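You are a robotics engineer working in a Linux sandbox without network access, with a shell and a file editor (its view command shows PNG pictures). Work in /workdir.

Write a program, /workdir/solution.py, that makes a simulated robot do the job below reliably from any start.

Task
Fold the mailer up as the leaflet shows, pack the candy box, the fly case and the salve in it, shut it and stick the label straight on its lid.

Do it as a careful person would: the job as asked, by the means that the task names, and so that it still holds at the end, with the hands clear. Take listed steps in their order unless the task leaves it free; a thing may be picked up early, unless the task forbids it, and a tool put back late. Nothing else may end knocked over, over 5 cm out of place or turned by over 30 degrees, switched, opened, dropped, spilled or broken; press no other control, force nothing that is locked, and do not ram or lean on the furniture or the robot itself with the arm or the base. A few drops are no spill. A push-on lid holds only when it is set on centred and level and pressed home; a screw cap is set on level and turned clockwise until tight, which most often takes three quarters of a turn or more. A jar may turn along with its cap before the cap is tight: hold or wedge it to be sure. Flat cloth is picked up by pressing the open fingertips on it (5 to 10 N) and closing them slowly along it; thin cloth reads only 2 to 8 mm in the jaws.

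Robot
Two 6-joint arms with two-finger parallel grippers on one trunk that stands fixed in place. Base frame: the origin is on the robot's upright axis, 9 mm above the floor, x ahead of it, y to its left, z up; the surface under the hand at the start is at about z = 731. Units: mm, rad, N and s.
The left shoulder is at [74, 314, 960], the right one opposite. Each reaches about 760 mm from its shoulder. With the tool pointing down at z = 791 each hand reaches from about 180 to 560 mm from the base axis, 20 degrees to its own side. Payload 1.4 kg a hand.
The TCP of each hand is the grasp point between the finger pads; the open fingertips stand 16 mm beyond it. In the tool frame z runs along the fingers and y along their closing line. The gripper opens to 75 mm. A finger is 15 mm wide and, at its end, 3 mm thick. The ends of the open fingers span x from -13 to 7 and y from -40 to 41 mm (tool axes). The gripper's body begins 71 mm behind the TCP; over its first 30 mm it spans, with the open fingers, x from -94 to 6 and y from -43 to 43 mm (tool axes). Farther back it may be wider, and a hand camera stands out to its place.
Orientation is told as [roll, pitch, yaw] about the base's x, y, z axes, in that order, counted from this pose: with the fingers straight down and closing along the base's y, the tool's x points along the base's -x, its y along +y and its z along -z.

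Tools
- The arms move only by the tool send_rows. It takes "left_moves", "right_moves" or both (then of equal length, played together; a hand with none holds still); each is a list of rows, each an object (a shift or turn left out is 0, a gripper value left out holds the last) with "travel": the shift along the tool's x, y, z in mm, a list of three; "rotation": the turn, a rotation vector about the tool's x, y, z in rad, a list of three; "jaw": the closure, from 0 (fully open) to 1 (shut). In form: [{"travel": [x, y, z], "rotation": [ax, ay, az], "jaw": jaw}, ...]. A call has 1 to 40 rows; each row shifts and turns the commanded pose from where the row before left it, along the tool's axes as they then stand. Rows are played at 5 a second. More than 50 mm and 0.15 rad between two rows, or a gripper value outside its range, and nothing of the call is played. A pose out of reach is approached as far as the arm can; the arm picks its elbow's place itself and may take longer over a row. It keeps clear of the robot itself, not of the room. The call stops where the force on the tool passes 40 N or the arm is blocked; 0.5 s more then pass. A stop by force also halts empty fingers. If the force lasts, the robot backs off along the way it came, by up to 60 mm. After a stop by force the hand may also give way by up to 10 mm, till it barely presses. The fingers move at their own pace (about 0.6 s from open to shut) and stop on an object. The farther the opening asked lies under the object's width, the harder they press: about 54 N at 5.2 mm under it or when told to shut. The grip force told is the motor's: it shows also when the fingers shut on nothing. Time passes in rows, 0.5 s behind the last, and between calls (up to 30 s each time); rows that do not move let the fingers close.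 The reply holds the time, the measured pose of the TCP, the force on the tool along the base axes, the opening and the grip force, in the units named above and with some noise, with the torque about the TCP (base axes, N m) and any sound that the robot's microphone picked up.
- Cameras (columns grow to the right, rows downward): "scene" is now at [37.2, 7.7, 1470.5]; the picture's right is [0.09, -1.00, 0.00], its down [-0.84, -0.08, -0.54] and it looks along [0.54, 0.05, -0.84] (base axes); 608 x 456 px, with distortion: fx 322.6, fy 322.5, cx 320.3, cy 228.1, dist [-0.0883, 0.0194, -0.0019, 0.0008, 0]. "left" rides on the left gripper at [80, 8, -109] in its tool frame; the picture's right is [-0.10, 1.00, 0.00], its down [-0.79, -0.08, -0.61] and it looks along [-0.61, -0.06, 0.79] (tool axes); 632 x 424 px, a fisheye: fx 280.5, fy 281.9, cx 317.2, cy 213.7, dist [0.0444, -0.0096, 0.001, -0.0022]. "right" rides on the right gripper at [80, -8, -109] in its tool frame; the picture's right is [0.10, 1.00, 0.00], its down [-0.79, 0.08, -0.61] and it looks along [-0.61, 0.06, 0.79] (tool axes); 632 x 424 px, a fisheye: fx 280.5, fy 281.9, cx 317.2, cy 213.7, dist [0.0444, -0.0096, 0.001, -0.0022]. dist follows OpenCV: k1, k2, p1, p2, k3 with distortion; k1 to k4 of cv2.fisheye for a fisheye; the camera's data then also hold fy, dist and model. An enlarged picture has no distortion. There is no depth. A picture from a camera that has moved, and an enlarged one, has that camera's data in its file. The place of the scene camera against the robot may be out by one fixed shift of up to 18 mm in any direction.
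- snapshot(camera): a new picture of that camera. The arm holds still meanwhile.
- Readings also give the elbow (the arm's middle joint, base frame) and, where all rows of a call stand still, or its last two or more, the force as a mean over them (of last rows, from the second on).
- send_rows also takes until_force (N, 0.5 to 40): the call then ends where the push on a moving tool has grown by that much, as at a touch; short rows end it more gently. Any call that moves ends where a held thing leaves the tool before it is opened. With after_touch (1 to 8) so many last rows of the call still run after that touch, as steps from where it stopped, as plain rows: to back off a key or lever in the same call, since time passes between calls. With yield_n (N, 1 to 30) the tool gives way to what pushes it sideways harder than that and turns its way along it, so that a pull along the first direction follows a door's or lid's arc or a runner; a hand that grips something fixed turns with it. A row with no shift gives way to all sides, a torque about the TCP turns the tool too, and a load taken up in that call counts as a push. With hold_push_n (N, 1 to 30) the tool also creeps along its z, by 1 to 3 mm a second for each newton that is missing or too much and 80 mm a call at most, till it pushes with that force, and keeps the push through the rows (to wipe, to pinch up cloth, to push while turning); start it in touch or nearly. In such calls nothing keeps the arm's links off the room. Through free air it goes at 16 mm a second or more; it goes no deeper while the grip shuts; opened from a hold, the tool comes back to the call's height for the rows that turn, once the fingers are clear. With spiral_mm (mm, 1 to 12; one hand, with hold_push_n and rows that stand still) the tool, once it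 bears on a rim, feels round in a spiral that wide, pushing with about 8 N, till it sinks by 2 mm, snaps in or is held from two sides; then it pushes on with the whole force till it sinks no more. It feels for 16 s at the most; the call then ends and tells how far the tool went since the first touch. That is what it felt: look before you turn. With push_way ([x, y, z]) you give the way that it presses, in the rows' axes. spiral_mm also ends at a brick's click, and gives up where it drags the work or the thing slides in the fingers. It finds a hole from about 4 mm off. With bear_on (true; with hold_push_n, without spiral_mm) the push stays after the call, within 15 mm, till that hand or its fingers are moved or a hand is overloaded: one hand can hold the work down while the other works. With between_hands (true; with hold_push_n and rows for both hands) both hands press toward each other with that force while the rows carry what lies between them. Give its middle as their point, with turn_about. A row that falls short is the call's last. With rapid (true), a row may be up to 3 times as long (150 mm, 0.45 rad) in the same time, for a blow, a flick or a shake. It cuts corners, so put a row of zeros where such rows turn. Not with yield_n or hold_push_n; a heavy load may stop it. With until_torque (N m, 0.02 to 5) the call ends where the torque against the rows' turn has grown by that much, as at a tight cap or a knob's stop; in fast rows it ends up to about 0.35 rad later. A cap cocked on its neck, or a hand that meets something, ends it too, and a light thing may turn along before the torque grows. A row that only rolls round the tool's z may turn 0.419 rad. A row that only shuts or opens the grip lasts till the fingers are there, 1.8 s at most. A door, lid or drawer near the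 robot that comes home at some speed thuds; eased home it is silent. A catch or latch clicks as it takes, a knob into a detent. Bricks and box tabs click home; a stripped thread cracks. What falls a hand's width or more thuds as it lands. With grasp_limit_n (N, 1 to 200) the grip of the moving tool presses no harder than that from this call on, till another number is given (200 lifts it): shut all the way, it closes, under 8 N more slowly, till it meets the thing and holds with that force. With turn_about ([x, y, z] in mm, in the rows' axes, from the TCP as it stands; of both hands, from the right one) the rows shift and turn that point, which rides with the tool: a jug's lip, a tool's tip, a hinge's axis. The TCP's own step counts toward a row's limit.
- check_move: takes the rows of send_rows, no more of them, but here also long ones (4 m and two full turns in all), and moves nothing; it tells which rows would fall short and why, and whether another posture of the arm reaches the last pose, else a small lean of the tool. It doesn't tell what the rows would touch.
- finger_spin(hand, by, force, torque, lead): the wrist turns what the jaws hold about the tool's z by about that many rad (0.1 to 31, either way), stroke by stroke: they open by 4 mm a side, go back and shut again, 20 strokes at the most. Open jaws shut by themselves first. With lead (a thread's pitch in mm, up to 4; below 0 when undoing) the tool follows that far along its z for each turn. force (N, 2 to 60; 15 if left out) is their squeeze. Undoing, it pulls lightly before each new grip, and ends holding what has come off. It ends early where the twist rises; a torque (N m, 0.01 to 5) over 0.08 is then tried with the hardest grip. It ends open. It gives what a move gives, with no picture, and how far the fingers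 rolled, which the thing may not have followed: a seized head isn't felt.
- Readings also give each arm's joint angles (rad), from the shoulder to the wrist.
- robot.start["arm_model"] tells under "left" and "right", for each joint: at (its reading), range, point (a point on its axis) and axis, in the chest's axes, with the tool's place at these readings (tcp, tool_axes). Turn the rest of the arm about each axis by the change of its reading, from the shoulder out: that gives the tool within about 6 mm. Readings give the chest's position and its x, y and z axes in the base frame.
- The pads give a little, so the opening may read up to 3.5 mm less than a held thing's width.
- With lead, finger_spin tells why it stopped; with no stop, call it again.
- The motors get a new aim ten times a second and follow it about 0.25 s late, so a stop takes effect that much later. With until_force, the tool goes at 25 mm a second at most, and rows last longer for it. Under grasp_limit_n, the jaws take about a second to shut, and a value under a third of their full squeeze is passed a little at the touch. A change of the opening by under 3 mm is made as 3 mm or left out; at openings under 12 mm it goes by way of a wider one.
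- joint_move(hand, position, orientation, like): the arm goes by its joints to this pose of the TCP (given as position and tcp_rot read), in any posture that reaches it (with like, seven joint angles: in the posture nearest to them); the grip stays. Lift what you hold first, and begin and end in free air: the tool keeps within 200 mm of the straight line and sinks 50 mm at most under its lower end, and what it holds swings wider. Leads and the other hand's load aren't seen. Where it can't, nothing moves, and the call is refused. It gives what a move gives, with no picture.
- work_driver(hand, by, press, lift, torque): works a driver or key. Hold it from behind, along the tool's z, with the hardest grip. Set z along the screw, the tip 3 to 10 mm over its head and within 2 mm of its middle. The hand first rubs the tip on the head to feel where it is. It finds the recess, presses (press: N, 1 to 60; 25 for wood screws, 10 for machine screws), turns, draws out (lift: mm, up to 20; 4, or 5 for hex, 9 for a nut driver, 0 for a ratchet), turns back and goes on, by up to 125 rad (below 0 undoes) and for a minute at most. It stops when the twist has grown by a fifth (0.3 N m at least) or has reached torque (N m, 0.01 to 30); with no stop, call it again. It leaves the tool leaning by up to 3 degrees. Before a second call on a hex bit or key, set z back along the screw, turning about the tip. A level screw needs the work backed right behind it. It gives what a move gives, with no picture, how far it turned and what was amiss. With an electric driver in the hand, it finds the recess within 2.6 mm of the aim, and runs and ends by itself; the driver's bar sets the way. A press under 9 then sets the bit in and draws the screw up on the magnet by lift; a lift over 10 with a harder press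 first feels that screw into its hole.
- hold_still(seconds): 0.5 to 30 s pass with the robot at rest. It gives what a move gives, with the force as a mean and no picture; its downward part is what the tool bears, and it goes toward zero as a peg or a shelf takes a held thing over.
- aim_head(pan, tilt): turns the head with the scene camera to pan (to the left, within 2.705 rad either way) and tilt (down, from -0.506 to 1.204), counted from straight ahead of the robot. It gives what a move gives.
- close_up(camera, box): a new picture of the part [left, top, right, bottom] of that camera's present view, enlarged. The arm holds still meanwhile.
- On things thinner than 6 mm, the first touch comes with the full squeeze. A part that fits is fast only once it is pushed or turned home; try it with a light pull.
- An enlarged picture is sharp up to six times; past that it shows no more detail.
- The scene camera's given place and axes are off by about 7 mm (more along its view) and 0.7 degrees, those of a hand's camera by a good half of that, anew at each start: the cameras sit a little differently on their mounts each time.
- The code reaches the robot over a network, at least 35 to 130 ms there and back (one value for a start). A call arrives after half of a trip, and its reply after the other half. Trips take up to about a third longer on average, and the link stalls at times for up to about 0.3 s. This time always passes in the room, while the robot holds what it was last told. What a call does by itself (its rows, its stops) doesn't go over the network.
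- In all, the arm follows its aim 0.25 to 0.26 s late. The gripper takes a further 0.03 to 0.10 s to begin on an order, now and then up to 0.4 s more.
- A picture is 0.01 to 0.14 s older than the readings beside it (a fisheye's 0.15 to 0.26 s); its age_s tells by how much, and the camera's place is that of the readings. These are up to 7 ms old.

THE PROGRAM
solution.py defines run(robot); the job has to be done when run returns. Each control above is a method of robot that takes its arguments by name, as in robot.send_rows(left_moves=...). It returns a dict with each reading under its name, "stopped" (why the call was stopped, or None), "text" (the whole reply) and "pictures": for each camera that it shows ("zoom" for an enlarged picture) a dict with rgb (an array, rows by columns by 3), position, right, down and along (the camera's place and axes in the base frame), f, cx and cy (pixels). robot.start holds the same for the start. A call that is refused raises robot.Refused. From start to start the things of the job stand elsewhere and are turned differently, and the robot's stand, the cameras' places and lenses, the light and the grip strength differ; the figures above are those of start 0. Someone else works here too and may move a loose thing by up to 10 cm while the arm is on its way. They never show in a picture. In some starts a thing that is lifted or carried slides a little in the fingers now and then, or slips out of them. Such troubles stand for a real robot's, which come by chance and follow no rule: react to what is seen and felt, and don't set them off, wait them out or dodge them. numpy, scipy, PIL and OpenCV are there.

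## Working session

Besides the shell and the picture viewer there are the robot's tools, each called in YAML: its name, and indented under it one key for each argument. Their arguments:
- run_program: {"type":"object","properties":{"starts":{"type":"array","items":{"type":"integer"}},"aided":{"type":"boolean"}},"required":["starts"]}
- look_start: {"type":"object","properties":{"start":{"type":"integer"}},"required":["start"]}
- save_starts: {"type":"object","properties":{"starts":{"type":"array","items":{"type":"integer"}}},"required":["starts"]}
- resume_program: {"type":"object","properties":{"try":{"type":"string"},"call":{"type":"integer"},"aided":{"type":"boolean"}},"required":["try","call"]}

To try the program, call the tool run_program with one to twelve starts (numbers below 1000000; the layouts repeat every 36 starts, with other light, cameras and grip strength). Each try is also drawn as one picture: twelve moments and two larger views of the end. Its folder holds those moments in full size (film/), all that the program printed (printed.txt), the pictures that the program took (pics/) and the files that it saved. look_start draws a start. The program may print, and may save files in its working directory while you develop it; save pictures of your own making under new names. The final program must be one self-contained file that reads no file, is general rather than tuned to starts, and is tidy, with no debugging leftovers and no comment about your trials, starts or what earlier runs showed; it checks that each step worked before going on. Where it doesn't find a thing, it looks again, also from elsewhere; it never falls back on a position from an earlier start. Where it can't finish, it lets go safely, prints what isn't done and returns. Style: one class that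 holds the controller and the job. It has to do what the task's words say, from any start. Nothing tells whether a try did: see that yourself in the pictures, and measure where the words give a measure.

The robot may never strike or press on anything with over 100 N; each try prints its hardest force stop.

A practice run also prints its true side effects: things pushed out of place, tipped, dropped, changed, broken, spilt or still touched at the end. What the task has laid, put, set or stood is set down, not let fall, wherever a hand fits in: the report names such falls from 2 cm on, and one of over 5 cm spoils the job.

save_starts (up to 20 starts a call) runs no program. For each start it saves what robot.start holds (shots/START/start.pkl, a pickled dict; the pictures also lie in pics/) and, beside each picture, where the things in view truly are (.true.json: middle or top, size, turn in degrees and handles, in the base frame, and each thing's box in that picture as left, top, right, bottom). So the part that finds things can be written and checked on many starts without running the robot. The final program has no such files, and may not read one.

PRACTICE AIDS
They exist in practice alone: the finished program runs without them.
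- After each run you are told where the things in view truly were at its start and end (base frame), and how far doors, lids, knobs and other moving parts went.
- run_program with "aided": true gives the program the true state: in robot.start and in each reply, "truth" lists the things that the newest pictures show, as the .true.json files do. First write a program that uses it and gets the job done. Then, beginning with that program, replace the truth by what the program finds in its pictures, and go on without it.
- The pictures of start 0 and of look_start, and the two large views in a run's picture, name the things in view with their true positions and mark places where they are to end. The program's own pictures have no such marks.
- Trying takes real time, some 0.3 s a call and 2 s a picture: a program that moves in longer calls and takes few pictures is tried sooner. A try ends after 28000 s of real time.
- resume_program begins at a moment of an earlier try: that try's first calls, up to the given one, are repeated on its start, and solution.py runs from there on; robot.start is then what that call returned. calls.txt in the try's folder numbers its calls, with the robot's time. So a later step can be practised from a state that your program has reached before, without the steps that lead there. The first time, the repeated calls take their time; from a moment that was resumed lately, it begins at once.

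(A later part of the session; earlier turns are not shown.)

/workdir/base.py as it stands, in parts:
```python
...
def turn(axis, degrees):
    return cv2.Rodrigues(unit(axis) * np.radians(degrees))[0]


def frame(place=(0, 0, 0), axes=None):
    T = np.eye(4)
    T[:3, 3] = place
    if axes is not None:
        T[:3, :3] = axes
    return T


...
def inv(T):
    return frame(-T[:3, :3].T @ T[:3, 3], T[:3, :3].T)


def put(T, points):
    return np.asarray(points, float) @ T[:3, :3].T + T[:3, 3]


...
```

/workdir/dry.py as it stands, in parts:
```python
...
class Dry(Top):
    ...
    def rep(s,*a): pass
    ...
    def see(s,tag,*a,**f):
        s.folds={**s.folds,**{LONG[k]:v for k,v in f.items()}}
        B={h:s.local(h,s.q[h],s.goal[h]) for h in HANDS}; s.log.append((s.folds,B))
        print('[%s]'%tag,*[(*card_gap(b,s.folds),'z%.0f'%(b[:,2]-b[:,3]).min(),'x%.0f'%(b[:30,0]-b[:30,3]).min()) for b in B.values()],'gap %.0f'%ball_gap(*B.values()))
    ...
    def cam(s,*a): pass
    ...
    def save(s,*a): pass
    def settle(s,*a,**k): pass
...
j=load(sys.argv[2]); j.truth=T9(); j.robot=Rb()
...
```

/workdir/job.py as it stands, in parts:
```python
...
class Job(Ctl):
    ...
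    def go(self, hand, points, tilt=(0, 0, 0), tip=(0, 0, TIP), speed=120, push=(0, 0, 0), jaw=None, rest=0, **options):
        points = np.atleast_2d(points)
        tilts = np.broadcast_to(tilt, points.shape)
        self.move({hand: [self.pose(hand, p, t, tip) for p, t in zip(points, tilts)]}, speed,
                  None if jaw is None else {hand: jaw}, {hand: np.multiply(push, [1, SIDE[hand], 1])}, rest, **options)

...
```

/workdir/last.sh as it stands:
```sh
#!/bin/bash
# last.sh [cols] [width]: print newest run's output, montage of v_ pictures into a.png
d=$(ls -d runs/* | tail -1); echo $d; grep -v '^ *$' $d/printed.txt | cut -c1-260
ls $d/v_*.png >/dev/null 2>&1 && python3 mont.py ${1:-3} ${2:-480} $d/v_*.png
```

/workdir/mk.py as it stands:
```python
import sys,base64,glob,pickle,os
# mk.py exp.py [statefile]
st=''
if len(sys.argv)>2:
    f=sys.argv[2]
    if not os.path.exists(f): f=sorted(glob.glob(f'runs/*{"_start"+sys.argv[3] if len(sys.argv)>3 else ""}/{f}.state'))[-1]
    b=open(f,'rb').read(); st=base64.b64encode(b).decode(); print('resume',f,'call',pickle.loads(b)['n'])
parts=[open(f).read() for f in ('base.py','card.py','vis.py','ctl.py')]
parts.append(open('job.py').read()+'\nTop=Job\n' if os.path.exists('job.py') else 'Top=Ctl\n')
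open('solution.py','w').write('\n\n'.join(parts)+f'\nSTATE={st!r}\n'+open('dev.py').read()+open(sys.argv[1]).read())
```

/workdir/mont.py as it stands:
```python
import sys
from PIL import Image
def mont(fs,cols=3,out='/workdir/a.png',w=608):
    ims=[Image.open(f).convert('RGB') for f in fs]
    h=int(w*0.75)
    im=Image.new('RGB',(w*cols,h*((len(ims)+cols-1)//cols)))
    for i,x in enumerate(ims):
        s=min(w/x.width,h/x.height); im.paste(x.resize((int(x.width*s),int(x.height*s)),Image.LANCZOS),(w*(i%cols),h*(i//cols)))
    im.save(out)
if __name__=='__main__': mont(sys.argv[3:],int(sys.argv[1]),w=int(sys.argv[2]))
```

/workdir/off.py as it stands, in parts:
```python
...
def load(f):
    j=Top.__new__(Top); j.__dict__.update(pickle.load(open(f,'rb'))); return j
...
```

resume_program:
  try: "069_start29"
  call: 635
  aided: true

```text
start 29: the program ran to its end; ended at 942 s after 46 calls; force stops 0; side effects: none; picture: runs/074_start29/film.png
truly, at the start (base frame, mm): mailer middle [408.0, -18.0, 734.0], turned -73.0 degrees; candy box middle [336.0, 391.0, 741.0], turned 1.0 degrees; mailer inside top [412.0, -16.0, 735.0], turned -73.0 degrees; fly case middle [482.0, 298.0, 741.0], turned -116.0 degrees; salve middle [434.0, 437.0, 741.0], turned -89.0 degrees; label middle [574.0, -238.0, 807.0], turned -118.0 degrees; mailer left inner wall middle [354.0, 161.0, 734.0], turned to -0.0 degrees (shut 90.0, open 0.0); mailer left wall top middle [363.0, 131.0, 734.0], turned to -0.0 degrees (shut 90.0, open 0.0); mailer left outer wall middle [372.0, 100.0, 734.0], turned to -0.0 degrees (shut 90.0, open 0.0); mailer left front ear middle [300.0, 67.0, 734.0], turned to -0.0 degrees (shut 90.0, open 0.0); mailer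 left back ear middle [451.0, 113.0, 734.0], turned to 0.0 degrees (shut 90.0, open 0.0); mailer left lid wing middle [531.0, 128.0, 734.0], turned to 0.0 degrees (shut 90.0, open 0.0); mailer right front ear middle [365.0, -148.0, 734.0], turned to -0.0 degrees (shut 90.0, open 0.0); mailer right inner wall middle [462.0, -196.0, 734.0], turned to -0.0 degrees (shut 90.0, open 0.0); mailer right wall top middle [453.0, -166.0, 734.0], turned to -0.0 degrees (shut 90.0, open 0.0); mailer front wall middle [331.0, -41.0, 734.0], turned to 0.0 degrees (shut 90.0, open 0.0)
truly, at the end (base frame, mm): mailer middle [421.0, 2.0, 734.0], turned -96.0 degrees; candy box middle [430.0, -15.0, 744.0], turned -95.0 degrees; fly case middle [428.0, 13.0, 761.0], turned 85.0 degrees; salve middle [436.0, 52.0, 744.0], turned 146.0 degrees; label middle [574.0, -238.0, 807.0], turned -118.0 degrees; mailer right wall top middle [412.0, -88.0, 792.0], turned to 84.8 degrees (shut 90.0, open 0.0); mailer right front ear middle [383.0, -85.0, 762.0], turned to 89.4 degrees (shut 90.0, open 0.0); mailer left front ear middle [400.0, 95.0, 762.0], turned to 89.4 degrees (shut 90.0, open 0.0); mailer left wall top middle [429.0, 92.0, 792.0], turned to 86.0 degrees (shut 90.0, open 0.0); mailer right outer wall middle [412.0, -91.0, 763.0], turned to 89.5 degrees (shut 90.0, open 0.0); mailer right inner wall middle [412.0, -84.0, 764.0], turned to 94.4 degrees (shut 90.0, open 0.0); mailer right lid wing middle [414.0, -78.0, 768.0], turned to 93.7 degrees (shut 90.0, open 0.0); mailer left outer wall middle [430.0, 95.0, 763.0], turned to 89.5 degrees (shut 90.0, open 0.0); mailer left inner wall middle [429.0, 88.0, 764.0], turned to 93.3 degrees (shut 90.0, open 0.0)
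truly, parts that move: mailer left inner wall turns from 90 (shut) to 0 (open) degrees: -0 at the start, -0 to 93.3 on the way, 93.3 at the end; mailer left wall top turns from 90 (shut) to 0 (open) degrees: -0 at the start, -0 to 86 on the way, 86 at the end; mailer left outer wall turns from 90 (shut) to 0 (open) degrees: -0 at the start, -0 to 89.5 on the way, 89.5 at the end; mailer left front ear turns from 90 (shut) to 0 (open) degrees: -0 at the start, -0 to 89.4 on the way, 89.4 at the end; mailer left back ear turns from 90 (shut) to 0 (open) degrees: 0 at the start, 0 to 0 on the way, 0 at the end; mailer left lid wing turns from 90 (shut) to 0 (open) degrees: 0 at the start, 0 to 92.6 on the way, 92.6 at the end; mailer right front ear turns from 90 (shut) to 0 (open) degrees: -0 at the start, -0 to 89.4 on the way, 89.4 at the end; mailer right inner wall turns from 90 (shut) to 0 (open) degrees: -0 at the start, -0 to 94.4 on the way, 94.4 at the end
```

```bash
cd /workdir && ./last.sh 7 220
```

```text
runs/074_start29
[s] 878 
 R 5,7,131 err -1,3,-0 F 2,-2,3 w 0.0 g46 [lid] 886 B=91 lid=40
[true] 890 lid=18
 R 58,78,178 err -1,1,-2 F -6,1,-2 w 0.0 g46 [rel] 890 
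SAVED a call 646
 L 7,19,175 err 1,-0,0 F -7,2,-1 w 58.7 g0 [near] 897 
[0.6 0.4 1. ]  L 2,18,147 err -1,-0,-1 F 1,-1,1 w 58.7 g0 [on] 898 lid=20 tuck=69
[-6.  -1.4  0.1]  L -12,12,132 err 6,2,0 F 6,-1,2 w 53.6 g0 [on] 900 lid=33 tuck=76
[-7.9 -4.5 -0.3]  L -24,8,116 err 8,5,1 F 0,0,1 w 50.8 g0 [on] 902 lid=40 tuck=91
 R 63,-8,42 err 3,0,-0 F 6,-2,-2 w 0.0 g46 [stop] 905 
SAVED b call 659
1.8N [-8.8 -4.5 -0.2] 2  L -25,4,107 err 9,5,0 F 3,-0,1 w 50.8 g1 [in] 906 lid=45 tuck=100
1.4N [-4.5 -4.9  1.1] 5  L -27,2,103 err 5,5,-1 F 2,0,2 w 50.8 g0 [in] 908 lid=48 tuck=104
1.4N [-1.4 -4.7  2.6] 1  L -28,1,97 err 2,5,-3 F -0,1,2 w 47.9 g1 [in] 910 lid=51 tuck=112
1.4N [-2.2 -5.6  1.3] 1  L -29,1,94 err 3,6,-2 F -1,2,4 w 48.2 g1 [in] 911 lid=54 tuck=116
1.3N [-2.2 -4.7 -0.1] 3  L -36,-2,78 err 3,5,0 F -1,1,3 w 53.3 g0 [in] 912 lid=64
 L -42,-10,73 err 1,1,-5 F -1,1,2 w 43.2 g1 [down] 914 lid=78 tuck=99 x=424 y=-2 yaw=-5
 L -48,-10,62 err 1,-3,-3 F -1,1,7 w 43.2 g0 [shut] 919 lid=91 tuck=88 x=421 y=2
 L -52,193,143 err -0,0,-2 F 1,-1,-1 w 43.2 g0 [end] 938 
[true] 942 
[lid] 942 
SAVED d call 681
```

View /workdir/a.png

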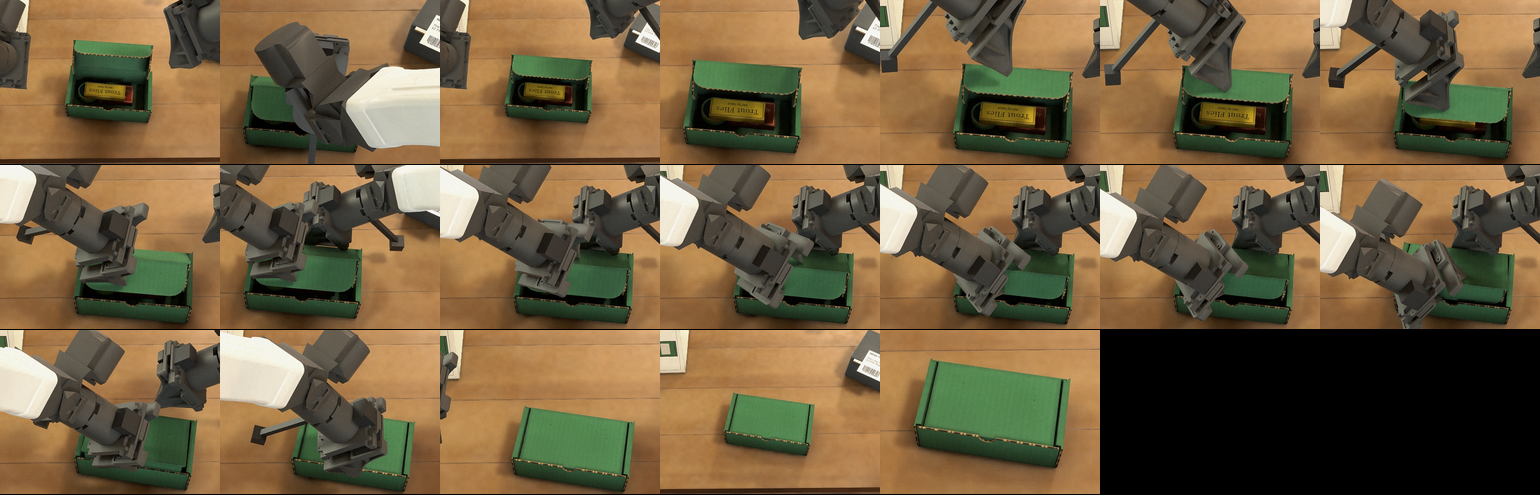

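```bash
cd /workdir; cat > e.py <<'EOF'
def exp(j):
    L,R='left','right'
    j.see('s'); t=j.truth['label']; print(t)
    if 'centre' not in t: t=dict(centre=(574,-238,807),yaw=-118)
    j.mailer=j.box
    j.box=j.W@frame(np.array(t['centre'])-(0,0,734),turn([0,0,1],t['yaw']+90)); print(j.box)
    j.see('label',70,(20,0,0))
    j.go(R,[(-150,0,120),(-90,0,60)],(0,0,0),jaw=75); j.cam(R,'c1')
    j.go(R,[(-90,0,20)],(0,0,45)); j.cam(R,'c2')
    j.go(R,[(-70,0,30)],(0,0,65)); j.cam(R,'c3')
    j.go(R,[(-70,40,60),(-60,30,40)],(90,45,10)); j.cam(R,'c4')
    Image.fromarray(j.robot.close_up(camera=R,box=[200,130,440,310])['pictures']['zoom']['rgb']).save('v_999.png')
EOF
python3 dry.py e.py runs/074_start29/d.state; python3 mk.py e.py runs/074_start29/d.state; python3 - <<'EOF'
import json,glob
for s in range(36):
    for f in glob.glob(f'/workdir/shots/{s}/pics/*.true.json'):
        d=json.load(open(f)); d=d if isinstance(d,list) else d['things']
        t=[t for t in d if t['name']=='label']
        if t:
            import numpy as np
            c=t[0]['centre']; print(s,c,'head',t[0]['yaw']+90,'dist %.0f az %.0f'%(np.hypot(c[0]-74,c[1]+314),np.degrees(np.arctan2(c[1]+314,c[0]-74)))); break
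EOF
```

```text
[s] (361, 'left inner', 15, 'z262', 'x-369') (347, 'right inner', 15, 'z262', 'x-283') gap 464
{'now': 50}
[[   0.88    0.47    0.    589.2 ]
 [  -0.47    0.88    0.   -239.89]
 [   0.      0.      1.    813.86]
 [   0.      0.      0.      1.  ]]
[label] (570, 'left front ear', 33, 'z189', 'x-728') (277, 'right inner', 16, 'z189', 'x-350') gap 464
resume runs/074_start29/d.state call 681
0 [427.0, -286.0, 807.0] head 22.0 dist 354 az 5
1 [383.0, -327.0, 824.0] head 23.0 dist 309 az -2
2 [338.0, -286.0, 825.0] head 24.0 dist 265 az 6
3 [517.0, -245.0, 806.0] head 7.0 dist 448 az 9
4 [468.0, -217.0, 810.0] head -32.0 dist 406 az 14
5 [475.0, -306.0, 818.0] head 31.0 dist 401 az 1
6 [567.0, -363.0, 814.0] head -42.0 dist 495 az -6
7 [607.0, -137.0, 818.0] head 25.0 dist 562 az 18
8 [431.0, -227.0, 824.0] head -31.0 dist 367 az 14
9 [478.0, -323.0, 814.0] head -30.0 dist 404 az -1
10 [474.0, -291.0, 810.0] head 22.0 dist 401 az 3
11 [627.0, -377.0, 815.0] head 41.0 dist 557 az -6
12 [237.0, -380.0, 817.0] head 0.0 dist 176 az -22
13 [622.0, -206.0, 813.0] head 37.0 dist 559 az 11
14 [549.0, -284.0, 818.0] head -11.0 dist 476 az 4
15 [585.0, -271.0, 808.0] head -3.0 dist 513 az 5
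16 [438.0, -424.0, 806.0] head 0.0 dist 380 az -17
17 [469.0, -368.0, 815.0] head -35.0 dist 399 az -8
18 [260.0, -344.0, 813.0] head 0.0 dist 188 az -9
19 [467.0, -404.0, 814.0] head -36.0 dist 403 az -13
20 [371.0, -239.0, 806.0] head 13.0 dist 306 az 14
21 [658.0, -233.0, 811.0] head -26.0 dist 590 az 8
22 [275.0, -318.0, 824.0] head 11.0 dist 201 az -1
23 [599.0, -354.0, 822.0] head 51.0 dist 527 az -4
24 [425.0, -437.0, 817.0] head 12.0 dist 372 az -19
25 [534.0, -305.0, 810.0] head 3.0 dist 460 az 1
26 [434.0, -160.0, 807.0] head 27.0 dist 392 az 23
27 [490.0, -433.0, 817.0] head 12.0 dist 433 az -16
28 [399.0, -206.0, 811.0] head -30.0 dist 342 az 18
29 [574.0, -238.0, 807.0] head -28.0 dist 506 az 9
30 [524.0, -293.0, 824.0] head 29.0 dist 450 az 3
31 [405.0, -332.0, 812.0] head -37.0 dist 331 az -3
32 [483.0, -214.0, 823.0] head -22.0 dist 421 az 14
33 [551.0, -189.0, 807.0] head -22.0 dist 493 az 15
34 [593.0, -174.0, 811.0] head 14.0 dist 538 az 15
35 [484.0, -276.0, 821.0] head 16.0 dist 412 az 5Traceback (most recent call last):
  File "/workdir/dry.py", line 39, in <module>
    exec(open(sys.argv[1]).read()); exp(j); print('time',j.rows/5)
                                    ~~~^^^
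  File "<string>", line 12, in exp
NameError: name 'Image' is not defined
```

resume_program:
  try: "074_start29"
  call: 681
  aided: true

```text
start 29: the program ran to its end; ended at 955 s after 11 calls; force stops 0; side effects: none; picture: runs/075_start29/film.png
truly, at the start (base frame, mm): mailer middle [408.0, -18.0, 734.0], turned -73.0 degrees; candy box middle [336.0, 391.0, 741.0], turned 1.0 degrees; mailer inside top [412.0, -16.0, 735.0], turned -73.0 degrees; fly case middle [482.0, 298.0, 741.0], turned -116.0 degrees; salve middle [434.0, 437.0, 741.0], turned -89.0 degrees; label middle [574.0, -238.0, 807.0], turned -118.0 degrees; mailer left inner wall middle [354.0, 161.0, 734.0], turned to -0.0 degrees (shut 90.0, open 0.0); mailer left wall top middle [363.0, 131.0, 734.0], turned to -0.0 degrees (shut 90.0, open 0.0); mailer left outer wall middle [372.0, 100.0, 734.0], turned to -0.0 degrees (shut 90.0, open 0.0); mailer left front ear middle [300.0, 67.0, 734.0], turned to -0.0 degrees (shut 90.0, open 0.0); mailer left back ear middle [451.0, 113.0, 734.0], turned to 0.0 degrees (shut 90.0, open 0.0); mailer left lid wing middle [531.0, 128.0, 734.0], turned to 0.0 degrees (shut 90.0, open 0.0); mailer right front ear middle [365.0, -148.0, 734.0], turned to -0.0 degrees (shut 90.0, open 0.0); mailer right inner wall middle [462.0, -196.0, 734.0], turned to -0.0 degrees (shut 90.0, open 0.0); mailer right wall top middle [453.0, -166.0, 734.0], turned to -0.0 degrees (shut 90.0, open 0.0); mailer front wall middle [331.0, -41.0, 734.0], turned to 0.0 degrees (shut 90.0, open 0.0)
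truly, at the end (base frame, mm): mailer middle [421.0, 2.0, 734.0], turned -96.0 degrees; candy box middle [430.0, -15.0, 744.0], turned -95.0 degrees; fly case middle [428.0, 13.0, 761.0], turned 85.0 degrees; salve middle [436.0, 52.0, 744.0], turned 146.0 degrees; label middle [574.0, -238.0, 807.0], turned -118.0 degrees; label feeder middle [615.0, -260.0, 770.0], turned -118.0 degrees; mailer right wall top middle [412.0, -88.0, 792.0], turned to 84.8 degrees (shut 90.0, open 0.0); mailer right outer wall middle [412.0, -91.0, 763.0], turned to 89.5 degrees (shut 90.0, open 0.0); mailer right inner wall middle [412.0, -84.0, 764.0], turned to 94.4 degrees (shut 90.0, open 0.0); mailer right lid wing middle [414.0, -78.0, 768.0], turned to 93.7 degrees (shut 90.0, open 0.0); mailer back wall middle [471.0, -3.0, 763.0], turned to 91.3 degrees (shut 90.0, open 0.0); mailer lid middle [421.0, 2.0, 789.0], turned to 91.4 degrees (shut 90.0, open 0.0); mailer tuck flap middle [372.0, 7.0, 761.0], turned to 88.2 degrees (shut 90.0, open 0.0); mailer front wall middle [369.0, 7.0, 762.0], turned to 89.1 degrees (shut 90.0, open 0.0); mailer left lid wing middle [429.0, 83.0, 768.0], turned to 92.6 degrees (shut 90.0, open 0.0); mailer left wall top middle [429.0, 92.0, 792.0], turned to 86.0 degrees (shut 90.0, open 0.0)
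truly, parts that move: mailer left inner wall turns from 90 (shut) to 0 (open) degrees: -0 at the start, -0 to 93.3 on the way, 93.3 at the end; mailer left wall top turns from 90 (shut) to 0 (open) degrees: -0 at the start, -0 to 86 on the way, 86 at the end; mailer left outer wall turns from 90 (shut) to 0 (open) degrees: -0 at the start, -0 to 89.5 on the way, 89.5 at the end; mailer left front ear turns from 90 (shut) to 0 (open) degrees: -0 at the start, -0 to 89.4 on the way, 89.4 at the end; mailer left back ear turns from 90 (shut) to 0 (open) degrees: 0 at the start, 0 to 0 on the way, 0 at the end; mailer left lid wing turns from 90 (shut) to 0 (open) degrees: 0 at the start, 0 to 92.6 on the way, 92.6 at the end; mailer right front ear turns from 90 (shut) to 0 (open) degrees: -0 at the start, -0 to 89.4 on the way, 89.4 at the end; mailer right inner wall turns from 90 (shut) to 0 (open) degrees: -0 at the start, -0 to 94.4 on the way, 94.4 at the end
```

```bash
cd /workdir && ./last.sh 3 520
```

```text
runs/075_start29
[s] 942 
{'name': 'label', 'centre': [574.0, -238.0, 807.0], 'size': [60.0, 75.0, 0.0], 'yaw': -118.0, 'tilt': 0, 'foot_top_z': [807.0, 808.0]}
[[   0.9    0.5    0.   589.2]
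 [  -0.5    0.9    0.  -239.9]
 [   0.     0.     1.   813.9]
 [   0.     0.     0.     1. ]]
[label] 942 
```

View /workdir/a.png

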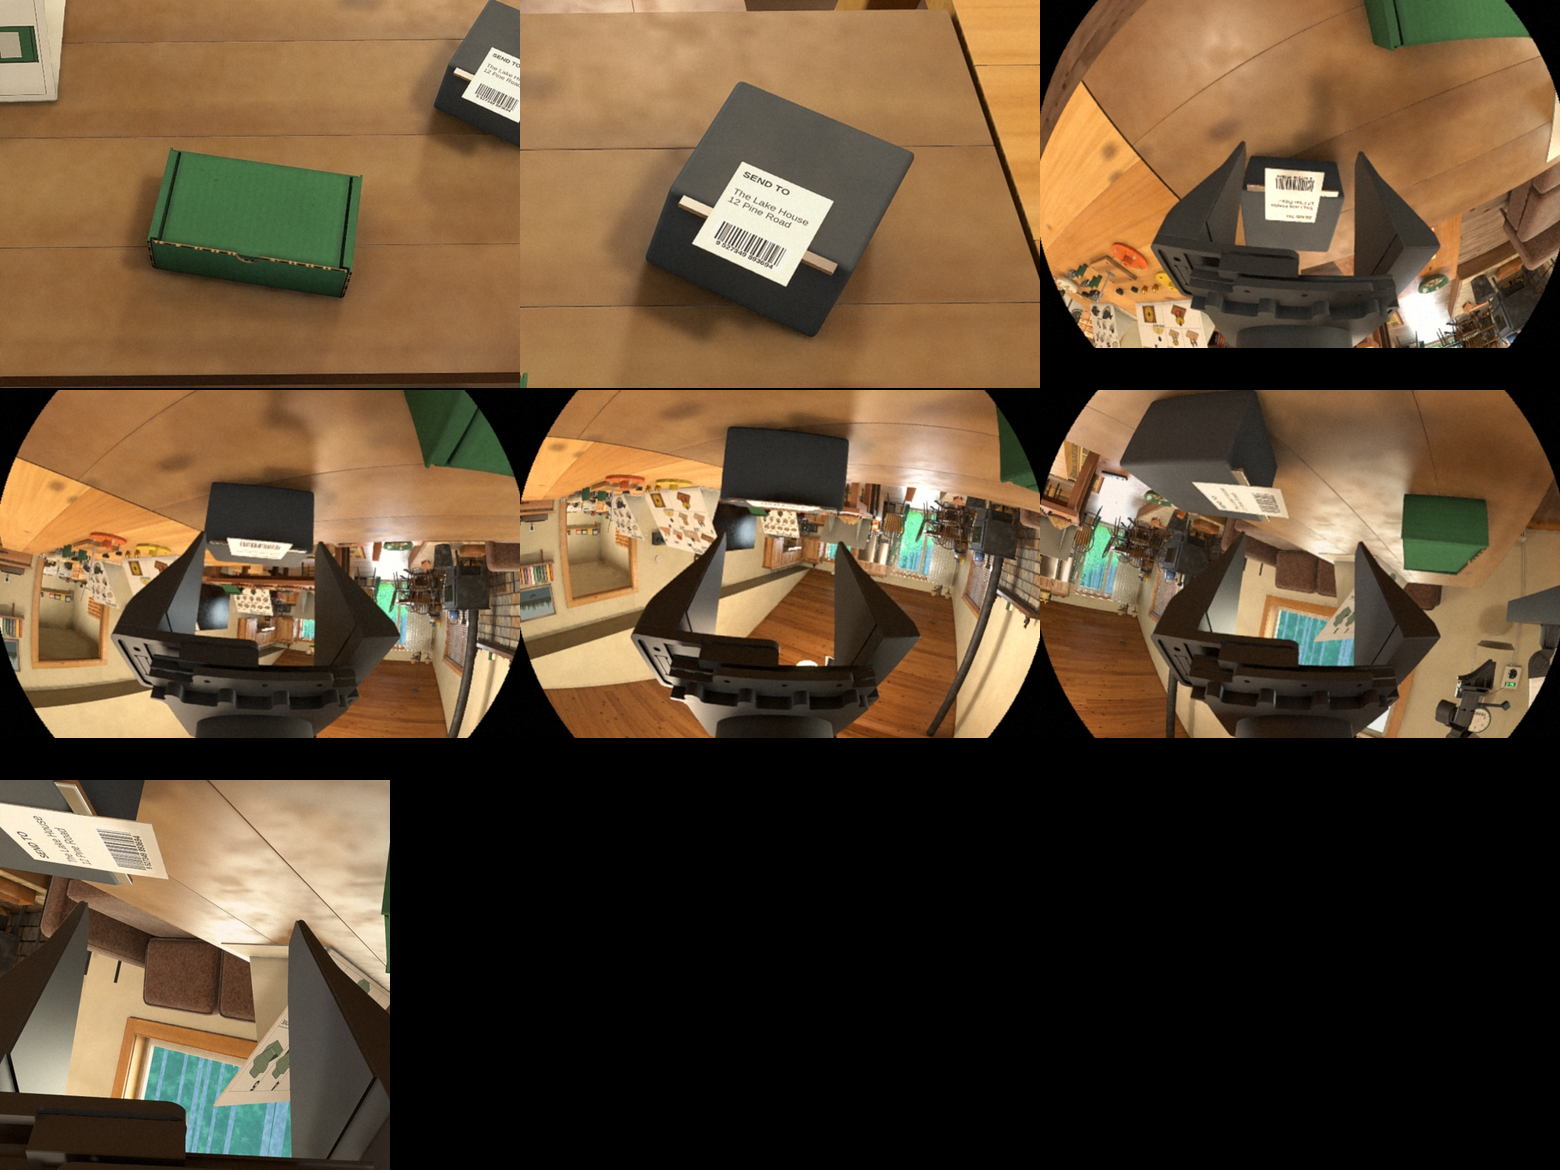

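```bash
cd /workdir && cat > e.py <<'EOF'
def exp(j):
    L,R='left','right'
    j.mailer=j.box
    j.box=j.W@frame(np.array((574,-238,807.5))-(0,0,734),turn([0,0,1],-28))
    def V(tag):
        j.rep(R); j.see(tag,75,(0,0,20 if j.box is not j.mailer else 70)); t=j.truth.get('label')
        if t: print('     label',put(inv(j.box)@j.W,np.array(t['centre'])-(0,0,734)),{k:v for k,v in t.items() if k not in('name','centre')})
    T=(90,0,55)
    j.go(R,[(-80,0,60),(-55,0,2)],T,jaw=30); j.settle(R); V('near'); j.cam(R,'near')
    j.go(R,(-22,0,1),T,speed=50); j.settle(R); V('in'); j.cam(R,'in')
    j.go(R,(-22,0,1),T,jaw=0,rest=3); V('shut'); j.cam(R,'shut')
    j.save('a')
    j.go(R,(-18,0,20),T,speed=30); V('up'); j.cam(R,'up')
    j.go(R,(-5,0,45),T,speed=30); V('up'); j.cam(R,'up')
    j.go(R,(0,0,85),T,speed=30); V('up'); j.cam(R,'up')
    j.box=j.mailer
    j.go(R,(-20,20,130),T); V('over'); j.cam(R,'over')
    j.go(L,(-10,110,110),(90,55,10),jaw=75); j.cam(L,'side')
    j.save('b')
EOF
python3 dry.py e.py runs/074_start29/d.state | grep -B1 reach; python3 mk.py e.py runs/074_start29/d.state
```

```text
resume runs/074_start29/d.state call 681
```

resume_program:
  try: "074_start29"
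  call: 681
  aided: true

```text
start 29: the program ran to its end; ended at 968 s after 26 calls; force stops 0; side effects: gift label is still touched; picture: runs/076_start29/film.png
truly, at the start (base frame, mm): mailer middle [408.0, -18.0, 734.0], turned -73.0 degrees; candy box middle [336.0, 391.0, 741.0], turned 1.0 degrees; mailer inside top [412.0, -16.0, 735.0], turned -73.0 degrees; fly case middle [482.0, 298.0, 741.0], turned -116.0 degrees; salve middle [434.0, 437.0, 741.0], turned -89.0 degrees; label middle [574.0, -238.0, 807.0], turned -118.0 degrees; mailer left inner wall middle [354.0, 161.0, 734.0], turned to -0.0 degrees (shut 90.0, open 0.0); mailer left wall top middle [363.0, 131.0, 734.0], turned to -0.0 degrees (shut 90.0, open 0.0); mailer left outer wall middle [372.0, 100.0, 734.0], turned to -0.0 degrees (shut 90.0, open 0.0); mailer left front ear middle [300.0, 67.0, 734.0], turned to -0.0 degrees (shut 90.0, open 0.0); mailer left back ear middle [451.0, 113.0, 734.0], turned to 0.0 degrees (shut 90.0, open 0.0); mailer left lid wing middle [531.0, 128.0, 734.0], turned to 0.0 degrees (shut 90.0, open 0.0); mailer right front ear middle [365.0, -148.0, 734.0], turned to -0.0 degrees (shut 90.0, open 0.0); mailer right inner wall middle [462.0, -196.0, 734.0], turned to -0.0 degrees (shut 90.0, open 0.0); mailer right wall top middle [453.0, -166.0, 734.0], turned to -0.0 degrees (shut 90.0, open 0.0); mailer front wall middle [331.0, -41.0, 734.0], turned to 0.0 degrees (shut 90.0, open 0.0)
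truly, at the end (base frame, mm): mailer middle [421.0, 2.0, 734.0], turned -96.0 degrees; label middle [418.0, -18.0, 845.0], turned -95.0 degrees; mailer left wall top middle [429.0, 92.0, 792.0], turned to 86.0 degrees (shut 90.0, open 0.0); mailer lid middle [421.0, 2.0, 789.0], turned to 91.4 degrees (shut 90.0, open 0.0); mailer left outer wall middle [430.0, 95.0, 763.0], turned to 89.5 degrees (shut 90.0, open 0.0); mailer left lid wing middle [429.0, 83.0, 768.0], turned to 92.6 degrees (shut 90.0, open 0.0); mailer left inner wall middle [429.0, 88.0, 764.0], turned to 93.3 degrees (shut 90.0, open 0.0); mailer right wall top middle [412.0, -88.0, 792.0], turned to 84.8 degrees (shut 90.0, open 0.0); mailer front wall middle [369.0, 7.0, 762.0], turned to 89.1 degrees (shut 90.0, open 0.0); mailer tuck flap middle [372.0, 7.0, 761.0], turned to 88.2 degrees (shut 90.0, open 0.0); mailer right lid wing middle [414.0, -78.0, 768.0], turned to 93.7 degrees (shut 90.0, open 0.0); mailer right front ear middle [383.0, -85.0, 762.0], turned to 89.4 degrees (shut 90.0, open 0.0); mailer right inner wall middle [412.0, -84.0, 764.0], turned to 94.4 degrees (shut 90.0, open 0.0); mailer right outer wall middle [412.0, -91.0, 763.0], turned to 89.5 degrees (shut 90.0, open 0.0); mailer back wall middle [471.0, -3.0, 763.0], turned to 91.3 degrees (shut 90.0, open 0.0); label feeder middle [614.0, -259.0, 770.0], turned -118.0 degrees
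truly, parts that move: mailer left inner wall turns from 90 (shut) to 0 (open) degrees: -0 at the start, -0 to 93.3 on the way, 93.3 at the end; mailer left wall top turns from 90 (shut) to 0 (open) degrees: -0 at the start, -0 to 86 on the way, 86 at the end; mailer left outer wall turns from 90 (shut) to 0 (open) degrees: -0 at the start, -0 to 89.5 on the way, 89.5 at the end; mailer left front ear turns from 90 (shut) to 0 (open) degrees: -0 at the start, -0 to 89.4 on the way, 89.4 at the end; mailer left back ear turns from 90 (shut) to 0 (open) degrees: 0 at the start, 0 to 0 on the way, 0 at the end; mailer left lid wing turns from 90 (shut) to 0 (open) degrees: 0 at the start, 0 to 92.6 on the way, 92.6 at the end; mailer right front ear turns from 90 (shut) to 0 (open) degrees: -0 at the start, -0 to 89.4 on the way, 89.4 at the end; mailer right inner wall turns from 90 (shut) to 0 (open) degrees: -0 at the start, -0 to 94.4 on the way, 94.4 at the end
```

```bash
cd /workdir && ./last.sh 4 390
```

```text
runs/076_start29
 R -55,1,2 err 0,1,0 F 2,-1,1 w 29.9 g0 [near] 948 
     label [ 0.   0.  -0.5] {'size': [60.0, 75.0, 0.0], 'yaw': -118.0, 'tilt': 0, 'foot_top_z': [807.0, 808.0]}
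 R -22,1,2 err 0,1,1 F -3,0,1 w 29.9 g0 [in] 951 
     label [ 0.   0.  -0.5] {'size': [60.0, 75.0, 0.0], 'yaw': -118.0, 'tilt': 0, 'foot_top_z': [807.0, 808.0]}
 R -22,1,9 err 0,1,8 F -3,0,5 w 0.4 g60 [shut] 953 
     label [2.2 0.1 6.5] {'size': [60.0, 75.0, 0.0], 'yaw': -118.0, 'tilt': 0, 'foot_top_z': [807.0, 822.0]}
SAVED a call 693
 R -19,1,19 err -1,1,-1 F 0,-2,-2 w 0.4 g60 [up] 955 
     label [ 5.4  0.6 11.5] {'size': [60.0, 75.0, 0.0], 'yaw': -117.0, 'tilt': 15, 'foot_top_z': [807.0, 830.0]}
 R -6,1,42 err -1,1,-3 F -0,-0,-2 w 0.4 g60 [up] 957 
     label [12.5 -0.1 22.5] {'size': [60.0, 75.0, 0.0], 'yaw': -117.0, 'tilt': 39, 'foot_top_z': [807.0, 854.0]}
 R -1,1,81 err -1,1,-4 F 0,1,-2 w 0.4 g60 [up] 960 
     label [17.5 -0.9 61.5] {'size': [60.0, 75.0, 0.0], 'yaw': -117.0, 'tilt': 39, 'foot_top_z': [846.0, 893.0]}
 R -21,21,130 err -1,1,-0 F -1,4,1 w 0.4 g60 [over] 964 
     label [ -0.9 -20.2 111. ] {'size': [60.0, 75.0, 0.0], 'yaw': -95.0, 'tilt': 40, 'foot_top_z': [821.0, 869.0]}
SAVED b call 707
```

View /workdir/a.png

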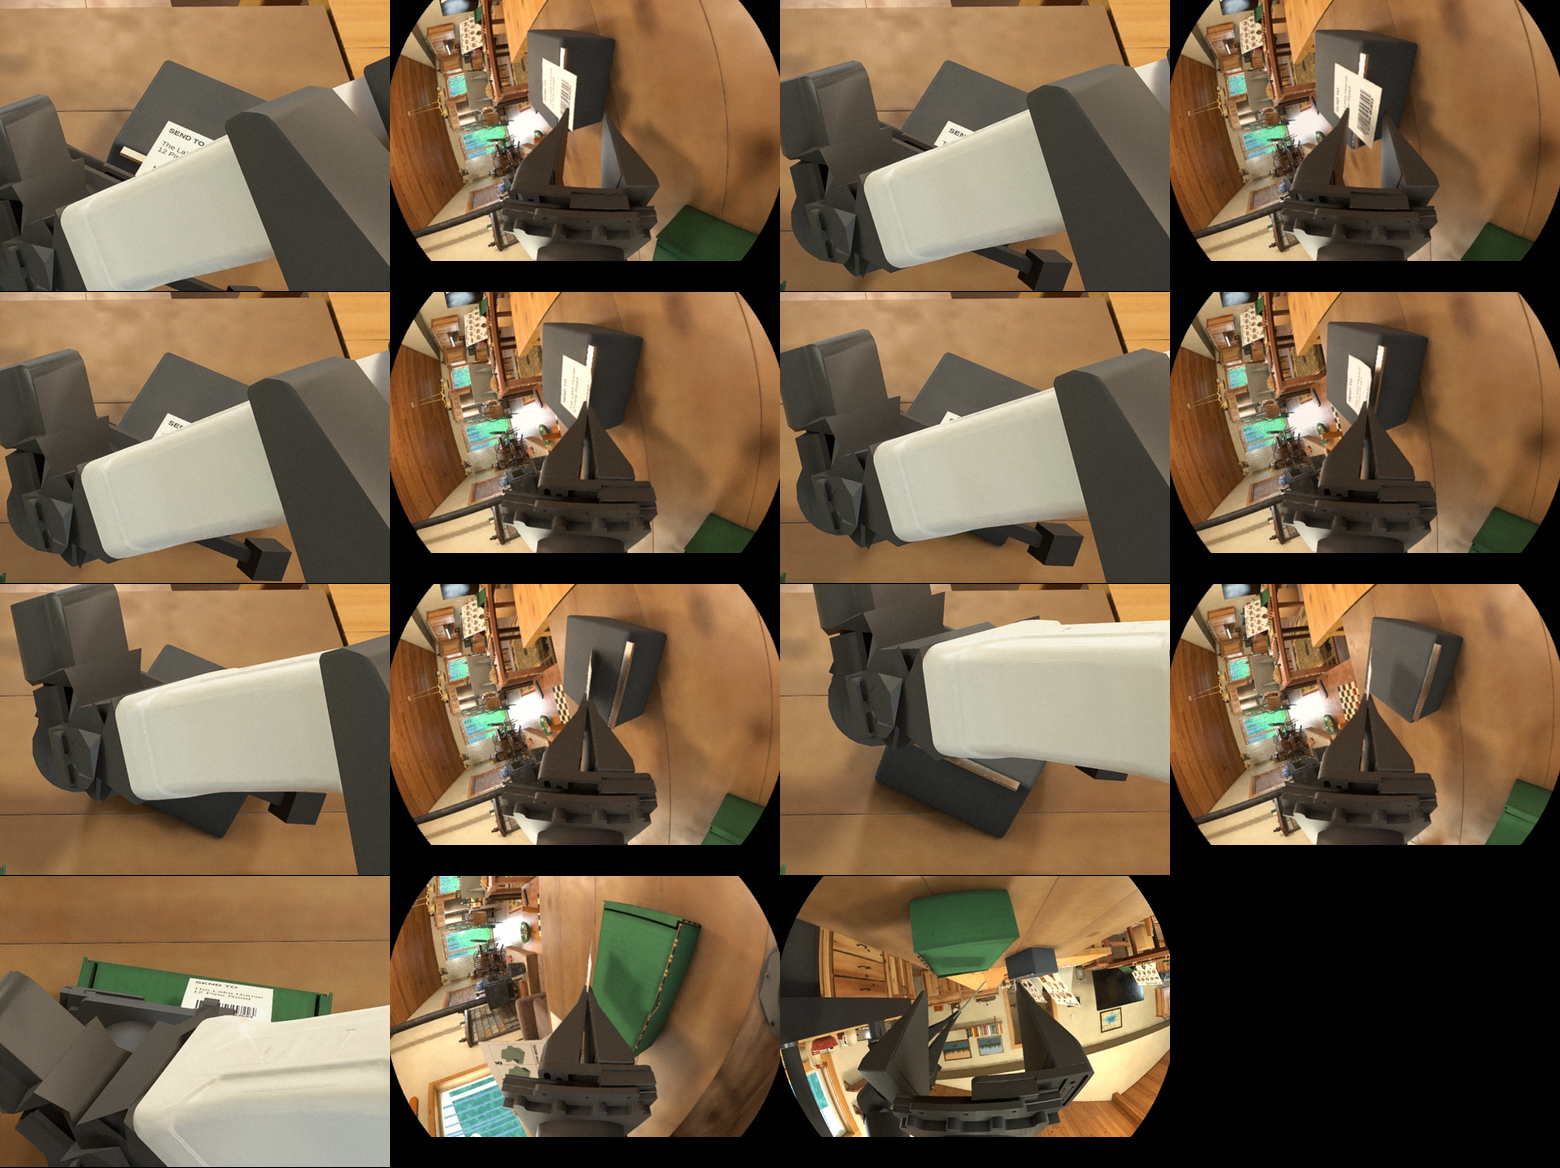

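```bash
cd /workdir; cat > e.py <<'EOF'
def exp(j):
    L,R='left','right'
    def V(tag,h=R):
        j.rep(h); j.see(tag,75,(0,0,60)); t=j.truth.get('label')
        if t: print('     label',put(inv(j.box)@j.W,np.array(t['centre'])-(0,0,734)),{k:v for k,v in t.items() if k not in('name','centre','size')})
    j.go(L,(10,60,100),(90,55,5),jaw=0)
    j.go(R,(-13,20,102),(90,0,55),speed=50); j.settle(R); V('low'); j.cam(L,'low')
    j.go(R,[(-18,20,88),(-23,20,75)],[(90,0,60),(90,0,65)],speed=30); V('lay'); j.cam(L,'lay')
    j.go(R,(-25,20,66),(90,0,68),speed=30); V('lay'); j.cam(L,'lay')
    j.save('a')
    P=(90,45,5); C=(7,0,16)
    j.go(L,[(15,-10,85),(15,-20,66)],P,C); j.go(L,(15,-20,58),P,C,30,(0,0,-6),rest=3); V('press',L); j.cam(R,'press')
    j.go(R,(-25,20,65),(90,0,68),(0,-10,16),speed=30,jaw=20,rest=2); V('open'); j.cam(R,'open')
    j.go(R,(-45,20,64),(90,0,68),(0,-10,16),speed=20); V('out'); j.cam(R,'out')
    j.go(R,(-65,20,66),(90,0,65),(0,-10,16),speed=20); V('out'); j.cam(R,'out')
    j.go(R,(-60,70,110),(90,20,35),jaw=75); 
    j.go(L,[(15,-20,68),(0,100,120)],P,C); V('off',L); j.cam(R,'off')
    j.save('b')
    j.go(R,(-60,140,110),(90,30,25))
    j.go(L,[(-25,-10,85),(-25,-20,72)],P,C); j.go(L,(-25,-20,58),P,C,30,(0,0,-6),rest=3); V('press',L)
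    j.go(L,[(-25,-20,68),(0,100,120)],P,C); V('off',L); j.cam(R,'off')
EOF
python3 dry.py e.py runs/076_start29/b.state | grep -A1 reach; python3 mk.py e.py runs/076_start29/b.state
```

```text
resume runs/076_start29/b.state call 707
```

resume_program:
  try: "076_start29"
  call: 707
  aided: true

```text
start 29: the program ran to its end; ended at 1000 s after 37 calls; force stops 0; side effects: none; picture: runs/077_start29/film.png
truly, at the start (base frame, mm): mailer middle [408.0, -18.0, 734.0], turned -73.0 degrees; candy box middle [336.0, 391.0, 741.0], turned 1.0 degrees; mailer inside top [412.0, -16.0, 735.0], turned -73.0 degrees; fly case middle [482.0, 298.0, 741.0], turned -116.0 degrees; salve middle [434.0, 437.0, 741.0], turned -89.0 degrees; label middle [574.0, -238.0, 807.0], turned -118.0 degrees; mailer left inner wall middle [354.0, 161.0, 734.0], turned to -0.0 degrees (shut 90.0, open 0.0); mailer left wall top middle [363.0, 131.0, 734.0], turned to -0.0 degrees (shut 90.0, open 0.0); mailer left outer wall middle [372.0, 100.0, 734.0], turned to -0.0 degrees (shut 90.0, open 0.0); mailer left front ear middle [300.0, 67.0, 734.0], turned to -0.0 degrees (shut 90.0, open 0.0); mailer left back ear middle [451.0, 113.0, 734.0], turned to 0.0 degrees (shut 90.0, open 0.0); mailer left lid wing middle [531.0, 128.0, 734.0], turned to 0.0 degrees (shut 90.0, open 0.0); mailer right front ear middle [365.0, -148.0, 734.0], turned to -0.0 degrees (shut 90.0, open 0.0); mailer right inner wall middle [462.0, -196.0, 734.0], turned to -0.0 degrees (shut 90.0, open 0.0); mailer right wall top middle [453.0, -166.0, 734.0], turned to -0.0 degrees (shut 90.0, open 0.0); mailer front wall middle [331.0, -41.0, 734.0], turned to 0.0 degrees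 (shut 90.0, open 0.0)
truly, at the end (base frame, mm): mailer middle [420.0, 2.0, 734.0], turned -96.0 degrees; label middle [419.0, -19.0, 791.0], turned -95.0 degrees; mailer left wall top middle [429.0, 92.0, 792.0], turned to 86.0 degrees (shut 90.0, open 0.0); mailer left lid wing middle [429.0, 82.0, 768.0], turned to 92.6 degrees (shut 90.0, open 0.0); mailer left outer wall middle [429.0, 95.0, 763.0], turned to 89.5 degrees (shut 90.0, open 0.0); mailer left inner wall middle [429.0, 88.0, 764.0], turned to 93.3 degrees (shut 90.0, open 0.0); mailer right wall top middle [412.0, -88.0, 792.0], turned to 84.8 degrees (shut 90.0, open 0.0); mailer left front ear middle [400.0, 94.0, 761.0], turned to 89.4 degrees (shut 90.0, open 0.0); mailer right front ear middle [382.0, -85.0, 761.0], turned to 89.4 degrees (shut 90.0, open 0.0); mailer right outer wall middle [411.0, -91.0, 763.0], turned to 89.5 degrees (shut 90.0, open 0.0); mailer right inner wall middle [412.0, -84.0, 764.0], turned to 94.4 degrees (shut 90.0, open 0.0); mailer right lid wing middle [414.0, -78.0, 768.0], turned to 93.7 degrees (shut 90.0, open 0.0); mailer lid middle [421.0, 2.0, 789.0], turned to 91.5 degrees (shut 90.0, open 0.0); mailer back wall middle [471.0, -3.0, 763.0], turned to 91.2 degrees (shut 90.0, open 0.0); mailer tuck flap middle [372.0, 7.0, 761.0], turned to 88.0 degrees (shut 90.0, open 0.0); mailer front wall middle [369.0, 7.0, 762.0], turned to 89.3 degrees (shut 90.0, open 0.0)
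truly, parts that move: mailer left inner wall turns from 90 (shut) to 0 (open) degrees: -0 at the start, -0 to 93.3 on the way, 93.3 at the end; mailer left wall top turns from 90 (shut) to 0 (open) degrees: -0 at the start, -0 to 86 on the way, 86 at the end; mailer left outer wall turns from 90 (shut) to 0 (open) degrees: -0 at the start, -0 to 89.5 on the way, 89.5 at the end; mailer left front ear turns from 90 (shut) to 0 (open) degrees: -0 at the start, -0 to 89.4 on the way, 89.4 at the end; mailer left back ear turns from 90 (shut) to 0 (open) degrees: 0 at the start, 0 to 0 on the way, 0 at the end; mailer left lid wing turns from 90 (shut) to 0 (open) degrees: 0 at the start, 0 to 92.6 on the way, 92.6 at the end; mailer right front ear turns from 90 (shut) to 0 (open) degrees: -0 at the start, -0 to 89.4 on the way, 89.4 at the end; mailer right inner wall turns from 90 (shut) to 0 (open) degrees: -0 at the start, -0 to 94.4 on the way, 94.4 at the end
```

```bash
cd /workdir && ./last.sh 5 312
```

```text
runs/077_start29
 R -12,20,102 err 1,-0,0 F -1,-2,-1 w 0.4 g60 [low] 973 
     label [  5.9 -17.5  82. ] {'yaw': -95.0, 'tilt': 39, 'foot_top_z': [793.0, 840.0]}
 R -24,21,75 err -1,1,-0 F 0,-0,2 w 0.4 g60 [lay] 975 
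     label [  2.2 -20.9  68. ] {'yaw': -95.0, 'tilt': 12, 'foot_top_z': [793.0, 810.0]}
 R -25,22,66 err -0,2,0 F 1,-1,2 w 0.4 g60 [lay] 977 
     label [  1.2 -21.   63. ] {'yaw': -95.0, 'tilt': 4, 'foot_top_z': [791.0, 802.0]}
SAVED a call 720
 L 12,-23,66 err -3,2,3 F -2,2,10 w 0.0 g46 [press] 980 
     label [  1.2 -21.   61. ] {'yaw': -95.0, 'tilt': 3, 'foot_top_z': [790.0, 800.0]}
 R -21,23,73 err 0,3,-2 F 0,-0,-2 w 20.2 g0 [open] 982 
     label [  1.2 -21.   60. ] {'yaw': -95.0, 'tilt': 3, 'foot_top_z': [790.0, 798.0]}
 R -41,21,72 err 0,1,-1 F 2,-2,-2 w 20.2 g0 [out] 984 
     label [  0.2 -21.1  58. ] {'yaw': -95.0, 'tilt': 3, 'foot_top_z': [790.0, 793.0]}
 R -62,21,73 err -1,1,-2 F 2,-1,-3 w 20.2 g0 [out] 987 
     label [  0.2 -21.1  58. ] {'yaw': -95.0, 'tilt': 3, 'foot_top_z': [790.0, 793.0]}
 L -0,96,122 err -0,1,-3 F 6,-2,-0 w 0.0 g46 [off] 991 
     label [  0.2 -21.1  58. ] {'yaw': -95.0, 'tilt': 3, 'foot_top_z': [790.0, 793.0]}
SAVED b call 737
 L -28,-23,64 err -3,2,1 F -2,4,14 w 0.0 g45 [press] 997 
     label [  0.2 -21.1  57. ] {'yaw': -95.0, 'tilt': 3, 'foot_top_z': [789.0, 793.0]}
 L -0,96,120 err -0,1,-5 F -1,-1,-3 w 0.0 g46 [off] 999 
     label [  0.2 -21.1  57. ] {'yaw': -95.0, 'tilt': 3, 'foot_top_z': [789.0, 793.0]}
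```

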